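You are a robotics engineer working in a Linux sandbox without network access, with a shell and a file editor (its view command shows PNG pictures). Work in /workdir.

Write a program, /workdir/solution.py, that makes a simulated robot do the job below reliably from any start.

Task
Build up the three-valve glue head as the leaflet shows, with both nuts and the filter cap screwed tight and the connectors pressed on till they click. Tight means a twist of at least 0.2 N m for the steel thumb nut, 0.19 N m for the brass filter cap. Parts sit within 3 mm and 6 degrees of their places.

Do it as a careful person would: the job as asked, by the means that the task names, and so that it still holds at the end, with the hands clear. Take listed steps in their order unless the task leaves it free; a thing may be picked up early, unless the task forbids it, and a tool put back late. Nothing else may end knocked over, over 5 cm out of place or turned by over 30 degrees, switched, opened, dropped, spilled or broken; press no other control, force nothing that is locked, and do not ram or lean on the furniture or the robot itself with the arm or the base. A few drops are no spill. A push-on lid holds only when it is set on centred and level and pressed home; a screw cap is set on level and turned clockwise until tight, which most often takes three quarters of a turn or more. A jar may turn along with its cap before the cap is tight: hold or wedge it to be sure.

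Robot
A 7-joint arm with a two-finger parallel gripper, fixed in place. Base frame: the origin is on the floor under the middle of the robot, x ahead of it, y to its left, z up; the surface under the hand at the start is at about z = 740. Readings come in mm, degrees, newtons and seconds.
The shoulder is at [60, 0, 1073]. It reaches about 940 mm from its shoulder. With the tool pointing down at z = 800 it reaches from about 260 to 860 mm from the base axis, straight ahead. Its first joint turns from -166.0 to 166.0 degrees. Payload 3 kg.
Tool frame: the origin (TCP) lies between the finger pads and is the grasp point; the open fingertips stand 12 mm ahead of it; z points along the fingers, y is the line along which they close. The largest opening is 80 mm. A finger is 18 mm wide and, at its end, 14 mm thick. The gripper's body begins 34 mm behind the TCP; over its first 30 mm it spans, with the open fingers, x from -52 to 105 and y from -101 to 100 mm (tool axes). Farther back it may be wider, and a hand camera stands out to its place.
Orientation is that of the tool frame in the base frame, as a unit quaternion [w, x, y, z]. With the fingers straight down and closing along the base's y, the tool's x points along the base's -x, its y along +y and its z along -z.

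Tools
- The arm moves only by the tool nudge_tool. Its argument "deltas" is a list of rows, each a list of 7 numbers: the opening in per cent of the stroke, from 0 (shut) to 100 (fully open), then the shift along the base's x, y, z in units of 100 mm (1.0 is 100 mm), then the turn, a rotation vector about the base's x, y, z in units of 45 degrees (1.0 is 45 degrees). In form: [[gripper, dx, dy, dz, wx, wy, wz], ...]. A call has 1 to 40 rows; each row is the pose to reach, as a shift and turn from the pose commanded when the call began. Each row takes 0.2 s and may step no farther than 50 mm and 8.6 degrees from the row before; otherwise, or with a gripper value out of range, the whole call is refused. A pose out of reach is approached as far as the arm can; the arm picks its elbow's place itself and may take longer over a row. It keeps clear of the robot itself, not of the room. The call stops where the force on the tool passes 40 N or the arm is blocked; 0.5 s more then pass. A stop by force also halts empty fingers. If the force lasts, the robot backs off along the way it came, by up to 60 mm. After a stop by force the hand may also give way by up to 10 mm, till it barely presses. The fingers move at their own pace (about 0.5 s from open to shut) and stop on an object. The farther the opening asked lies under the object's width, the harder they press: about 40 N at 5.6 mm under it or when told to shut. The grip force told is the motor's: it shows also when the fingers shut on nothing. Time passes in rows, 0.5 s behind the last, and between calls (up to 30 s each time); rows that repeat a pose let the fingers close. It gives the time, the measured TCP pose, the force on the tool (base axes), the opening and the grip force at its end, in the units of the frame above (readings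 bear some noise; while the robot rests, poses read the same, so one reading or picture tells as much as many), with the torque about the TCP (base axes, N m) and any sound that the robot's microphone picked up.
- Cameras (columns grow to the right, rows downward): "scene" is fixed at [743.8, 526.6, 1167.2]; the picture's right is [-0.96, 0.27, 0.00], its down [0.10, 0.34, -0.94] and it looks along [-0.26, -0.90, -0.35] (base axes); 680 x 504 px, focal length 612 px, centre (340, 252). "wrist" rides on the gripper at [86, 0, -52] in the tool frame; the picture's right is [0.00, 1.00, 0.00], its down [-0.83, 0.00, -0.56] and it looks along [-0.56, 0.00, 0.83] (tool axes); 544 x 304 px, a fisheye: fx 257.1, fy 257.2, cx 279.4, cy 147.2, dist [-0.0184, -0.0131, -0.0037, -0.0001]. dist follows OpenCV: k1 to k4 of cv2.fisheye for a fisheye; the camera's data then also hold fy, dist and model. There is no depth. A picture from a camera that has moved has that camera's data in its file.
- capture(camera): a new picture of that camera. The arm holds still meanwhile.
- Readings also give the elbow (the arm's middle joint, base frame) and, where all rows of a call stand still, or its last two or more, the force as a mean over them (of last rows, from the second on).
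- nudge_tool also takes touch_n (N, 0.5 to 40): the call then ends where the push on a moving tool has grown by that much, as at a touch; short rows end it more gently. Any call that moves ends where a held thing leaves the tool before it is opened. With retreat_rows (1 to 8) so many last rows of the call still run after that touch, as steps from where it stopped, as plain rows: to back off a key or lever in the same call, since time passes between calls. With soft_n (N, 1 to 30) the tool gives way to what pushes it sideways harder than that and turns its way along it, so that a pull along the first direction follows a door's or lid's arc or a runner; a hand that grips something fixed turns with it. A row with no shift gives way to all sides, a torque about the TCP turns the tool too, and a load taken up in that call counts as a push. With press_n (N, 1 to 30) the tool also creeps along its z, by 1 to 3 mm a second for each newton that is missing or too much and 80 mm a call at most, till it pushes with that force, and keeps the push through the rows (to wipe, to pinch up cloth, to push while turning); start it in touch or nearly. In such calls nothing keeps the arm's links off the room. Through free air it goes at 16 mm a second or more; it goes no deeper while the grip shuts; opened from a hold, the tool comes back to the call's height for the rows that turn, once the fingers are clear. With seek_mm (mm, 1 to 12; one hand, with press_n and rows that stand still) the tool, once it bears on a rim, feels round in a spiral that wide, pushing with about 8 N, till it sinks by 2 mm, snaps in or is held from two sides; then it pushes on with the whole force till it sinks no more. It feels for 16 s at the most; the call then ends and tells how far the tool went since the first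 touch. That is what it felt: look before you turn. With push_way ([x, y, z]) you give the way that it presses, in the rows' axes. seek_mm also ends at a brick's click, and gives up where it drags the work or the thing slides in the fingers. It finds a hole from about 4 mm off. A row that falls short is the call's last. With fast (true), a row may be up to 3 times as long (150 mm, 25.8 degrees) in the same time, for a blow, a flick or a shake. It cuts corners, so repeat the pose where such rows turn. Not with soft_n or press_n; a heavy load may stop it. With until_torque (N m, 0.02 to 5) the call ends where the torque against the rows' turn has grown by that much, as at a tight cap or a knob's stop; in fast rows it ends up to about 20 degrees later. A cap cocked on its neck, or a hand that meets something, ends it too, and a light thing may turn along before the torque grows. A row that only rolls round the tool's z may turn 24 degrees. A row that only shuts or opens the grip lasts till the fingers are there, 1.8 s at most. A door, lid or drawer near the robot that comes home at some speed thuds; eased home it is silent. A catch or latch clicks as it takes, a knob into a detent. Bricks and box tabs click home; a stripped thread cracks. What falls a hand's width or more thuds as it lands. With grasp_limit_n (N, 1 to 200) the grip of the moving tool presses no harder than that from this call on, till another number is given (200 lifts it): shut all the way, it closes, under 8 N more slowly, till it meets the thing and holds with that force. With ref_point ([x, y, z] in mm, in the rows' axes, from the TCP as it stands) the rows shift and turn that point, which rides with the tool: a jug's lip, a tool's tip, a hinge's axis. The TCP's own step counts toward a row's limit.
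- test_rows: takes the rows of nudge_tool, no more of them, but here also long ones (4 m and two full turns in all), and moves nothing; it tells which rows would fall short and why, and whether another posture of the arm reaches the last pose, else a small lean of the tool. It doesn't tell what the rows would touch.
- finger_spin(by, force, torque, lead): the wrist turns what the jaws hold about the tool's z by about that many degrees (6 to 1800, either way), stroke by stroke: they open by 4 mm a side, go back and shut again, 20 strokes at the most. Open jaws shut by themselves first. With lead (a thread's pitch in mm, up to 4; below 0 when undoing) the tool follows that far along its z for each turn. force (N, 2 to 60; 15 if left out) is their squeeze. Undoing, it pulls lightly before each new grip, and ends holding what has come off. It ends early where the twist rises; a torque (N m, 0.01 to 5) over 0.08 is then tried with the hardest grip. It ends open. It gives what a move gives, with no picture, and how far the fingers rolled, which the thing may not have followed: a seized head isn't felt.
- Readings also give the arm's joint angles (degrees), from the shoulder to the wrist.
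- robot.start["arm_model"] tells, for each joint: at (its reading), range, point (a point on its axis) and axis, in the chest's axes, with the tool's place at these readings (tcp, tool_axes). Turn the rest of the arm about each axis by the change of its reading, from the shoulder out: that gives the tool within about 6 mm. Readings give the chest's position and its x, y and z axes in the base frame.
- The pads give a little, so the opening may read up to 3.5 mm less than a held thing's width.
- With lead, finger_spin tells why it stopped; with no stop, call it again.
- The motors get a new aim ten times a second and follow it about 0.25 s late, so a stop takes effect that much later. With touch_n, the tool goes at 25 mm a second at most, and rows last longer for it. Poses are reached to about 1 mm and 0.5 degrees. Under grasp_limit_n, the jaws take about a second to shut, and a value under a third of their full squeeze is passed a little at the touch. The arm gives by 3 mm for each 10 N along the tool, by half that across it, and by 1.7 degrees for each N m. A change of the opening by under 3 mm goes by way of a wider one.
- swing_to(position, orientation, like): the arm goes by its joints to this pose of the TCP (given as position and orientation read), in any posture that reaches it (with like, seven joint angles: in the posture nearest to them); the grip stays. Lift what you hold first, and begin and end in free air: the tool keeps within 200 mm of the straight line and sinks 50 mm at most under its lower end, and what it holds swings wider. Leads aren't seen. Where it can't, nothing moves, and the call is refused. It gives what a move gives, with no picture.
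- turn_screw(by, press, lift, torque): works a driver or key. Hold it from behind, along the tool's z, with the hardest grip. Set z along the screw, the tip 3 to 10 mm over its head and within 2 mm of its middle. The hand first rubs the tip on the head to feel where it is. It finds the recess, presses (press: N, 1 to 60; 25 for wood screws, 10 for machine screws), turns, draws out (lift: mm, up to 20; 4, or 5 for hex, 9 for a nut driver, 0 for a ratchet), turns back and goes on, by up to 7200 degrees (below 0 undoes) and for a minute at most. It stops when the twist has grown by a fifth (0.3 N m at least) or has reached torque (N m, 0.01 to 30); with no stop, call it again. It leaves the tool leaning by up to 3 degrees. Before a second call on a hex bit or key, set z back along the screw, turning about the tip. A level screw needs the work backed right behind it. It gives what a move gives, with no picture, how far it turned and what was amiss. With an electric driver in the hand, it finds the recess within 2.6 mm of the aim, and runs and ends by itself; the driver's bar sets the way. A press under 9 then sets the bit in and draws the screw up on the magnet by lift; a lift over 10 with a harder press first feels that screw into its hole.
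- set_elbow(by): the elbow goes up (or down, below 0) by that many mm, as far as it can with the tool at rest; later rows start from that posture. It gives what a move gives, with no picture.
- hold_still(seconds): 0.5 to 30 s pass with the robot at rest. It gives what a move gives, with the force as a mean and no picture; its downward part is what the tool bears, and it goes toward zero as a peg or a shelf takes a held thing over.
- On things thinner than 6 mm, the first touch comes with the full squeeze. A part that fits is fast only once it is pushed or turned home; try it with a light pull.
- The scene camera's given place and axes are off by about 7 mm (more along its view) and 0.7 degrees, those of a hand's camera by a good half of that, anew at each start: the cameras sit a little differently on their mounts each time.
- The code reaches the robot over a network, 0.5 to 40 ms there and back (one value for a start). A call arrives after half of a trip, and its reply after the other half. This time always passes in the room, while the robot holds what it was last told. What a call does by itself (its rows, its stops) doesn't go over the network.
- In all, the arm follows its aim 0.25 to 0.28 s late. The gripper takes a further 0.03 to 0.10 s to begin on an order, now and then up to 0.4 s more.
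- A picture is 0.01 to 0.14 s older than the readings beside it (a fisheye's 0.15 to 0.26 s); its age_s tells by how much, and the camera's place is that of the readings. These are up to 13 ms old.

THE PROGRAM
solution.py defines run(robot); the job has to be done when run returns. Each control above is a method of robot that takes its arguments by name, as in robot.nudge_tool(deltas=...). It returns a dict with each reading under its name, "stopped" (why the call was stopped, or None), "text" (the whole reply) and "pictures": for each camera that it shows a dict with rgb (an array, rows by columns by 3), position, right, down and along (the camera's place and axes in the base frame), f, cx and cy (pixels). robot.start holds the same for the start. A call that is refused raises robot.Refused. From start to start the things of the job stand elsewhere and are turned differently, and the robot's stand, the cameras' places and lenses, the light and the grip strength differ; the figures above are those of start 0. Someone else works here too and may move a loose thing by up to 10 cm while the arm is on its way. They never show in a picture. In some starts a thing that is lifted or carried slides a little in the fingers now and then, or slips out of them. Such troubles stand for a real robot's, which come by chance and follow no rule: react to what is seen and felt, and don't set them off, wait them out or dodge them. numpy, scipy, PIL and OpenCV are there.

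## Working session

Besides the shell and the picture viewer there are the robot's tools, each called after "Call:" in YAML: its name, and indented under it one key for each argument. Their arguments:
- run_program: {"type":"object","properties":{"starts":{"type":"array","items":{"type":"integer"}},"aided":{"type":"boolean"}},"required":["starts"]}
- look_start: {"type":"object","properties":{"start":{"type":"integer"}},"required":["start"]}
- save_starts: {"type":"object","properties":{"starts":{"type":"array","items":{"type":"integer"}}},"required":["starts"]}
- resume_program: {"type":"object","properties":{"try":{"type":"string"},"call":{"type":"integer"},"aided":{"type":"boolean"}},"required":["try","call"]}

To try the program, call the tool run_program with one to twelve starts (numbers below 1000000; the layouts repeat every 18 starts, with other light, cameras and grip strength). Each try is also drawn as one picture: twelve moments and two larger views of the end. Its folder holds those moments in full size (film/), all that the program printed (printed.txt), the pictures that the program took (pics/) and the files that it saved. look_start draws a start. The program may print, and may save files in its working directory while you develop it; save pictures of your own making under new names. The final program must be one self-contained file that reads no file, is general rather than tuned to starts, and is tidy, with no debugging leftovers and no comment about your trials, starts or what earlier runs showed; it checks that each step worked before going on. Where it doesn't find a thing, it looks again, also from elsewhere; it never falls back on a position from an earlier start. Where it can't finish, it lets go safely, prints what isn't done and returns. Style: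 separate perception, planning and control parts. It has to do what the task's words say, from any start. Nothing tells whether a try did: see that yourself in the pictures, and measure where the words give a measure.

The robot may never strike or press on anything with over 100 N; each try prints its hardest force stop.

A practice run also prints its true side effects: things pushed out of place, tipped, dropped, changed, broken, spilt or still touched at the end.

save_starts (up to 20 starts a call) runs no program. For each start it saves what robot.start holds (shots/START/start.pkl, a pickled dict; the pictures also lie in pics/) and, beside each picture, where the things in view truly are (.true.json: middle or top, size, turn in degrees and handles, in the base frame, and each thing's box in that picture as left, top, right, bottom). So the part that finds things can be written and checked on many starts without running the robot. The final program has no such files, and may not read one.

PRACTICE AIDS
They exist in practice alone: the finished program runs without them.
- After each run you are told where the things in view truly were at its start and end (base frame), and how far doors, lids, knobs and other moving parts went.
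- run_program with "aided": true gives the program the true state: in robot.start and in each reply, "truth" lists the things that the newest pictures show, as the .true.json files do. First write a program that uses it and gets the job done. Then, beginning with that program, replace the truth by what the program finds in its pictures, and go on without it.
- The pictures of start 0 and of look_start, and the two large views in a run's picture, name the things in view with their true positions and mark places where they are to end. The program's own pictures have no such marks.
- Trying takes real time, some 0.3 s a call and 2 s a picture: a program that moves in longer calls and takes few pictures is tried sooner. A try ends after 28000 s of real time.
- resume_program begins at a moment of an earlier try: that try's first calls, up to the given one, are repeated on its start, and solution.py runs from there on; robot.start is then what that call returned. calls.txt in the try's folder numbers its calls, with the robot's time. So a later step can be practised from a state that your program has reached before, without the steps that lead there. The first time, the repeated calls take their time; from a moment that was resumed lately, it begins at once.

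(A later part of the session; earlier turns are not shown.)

View /workdir/view/end_c.png

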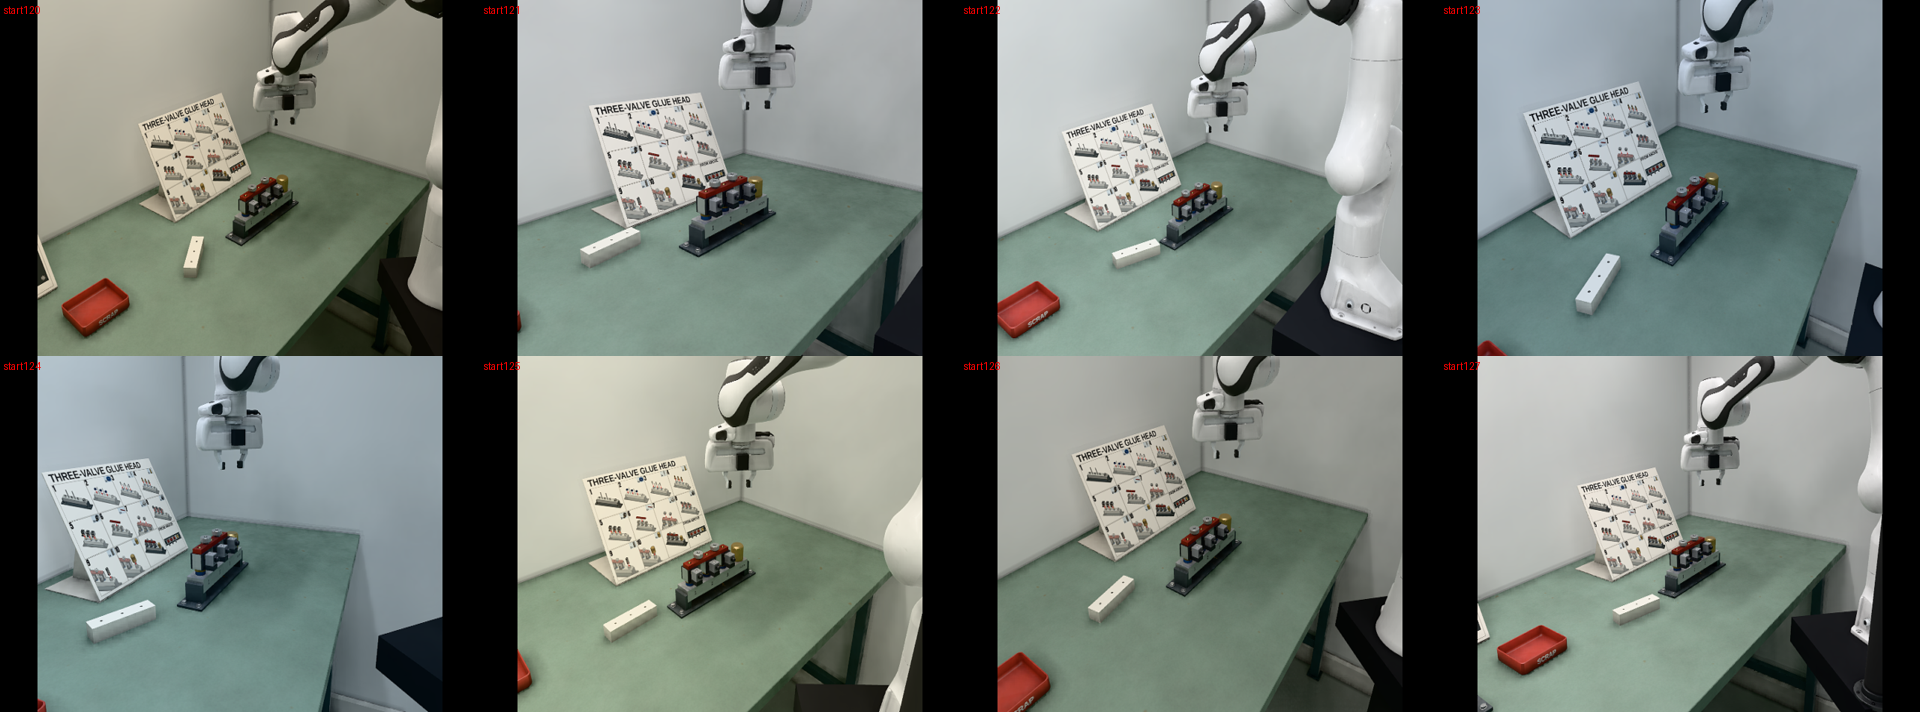

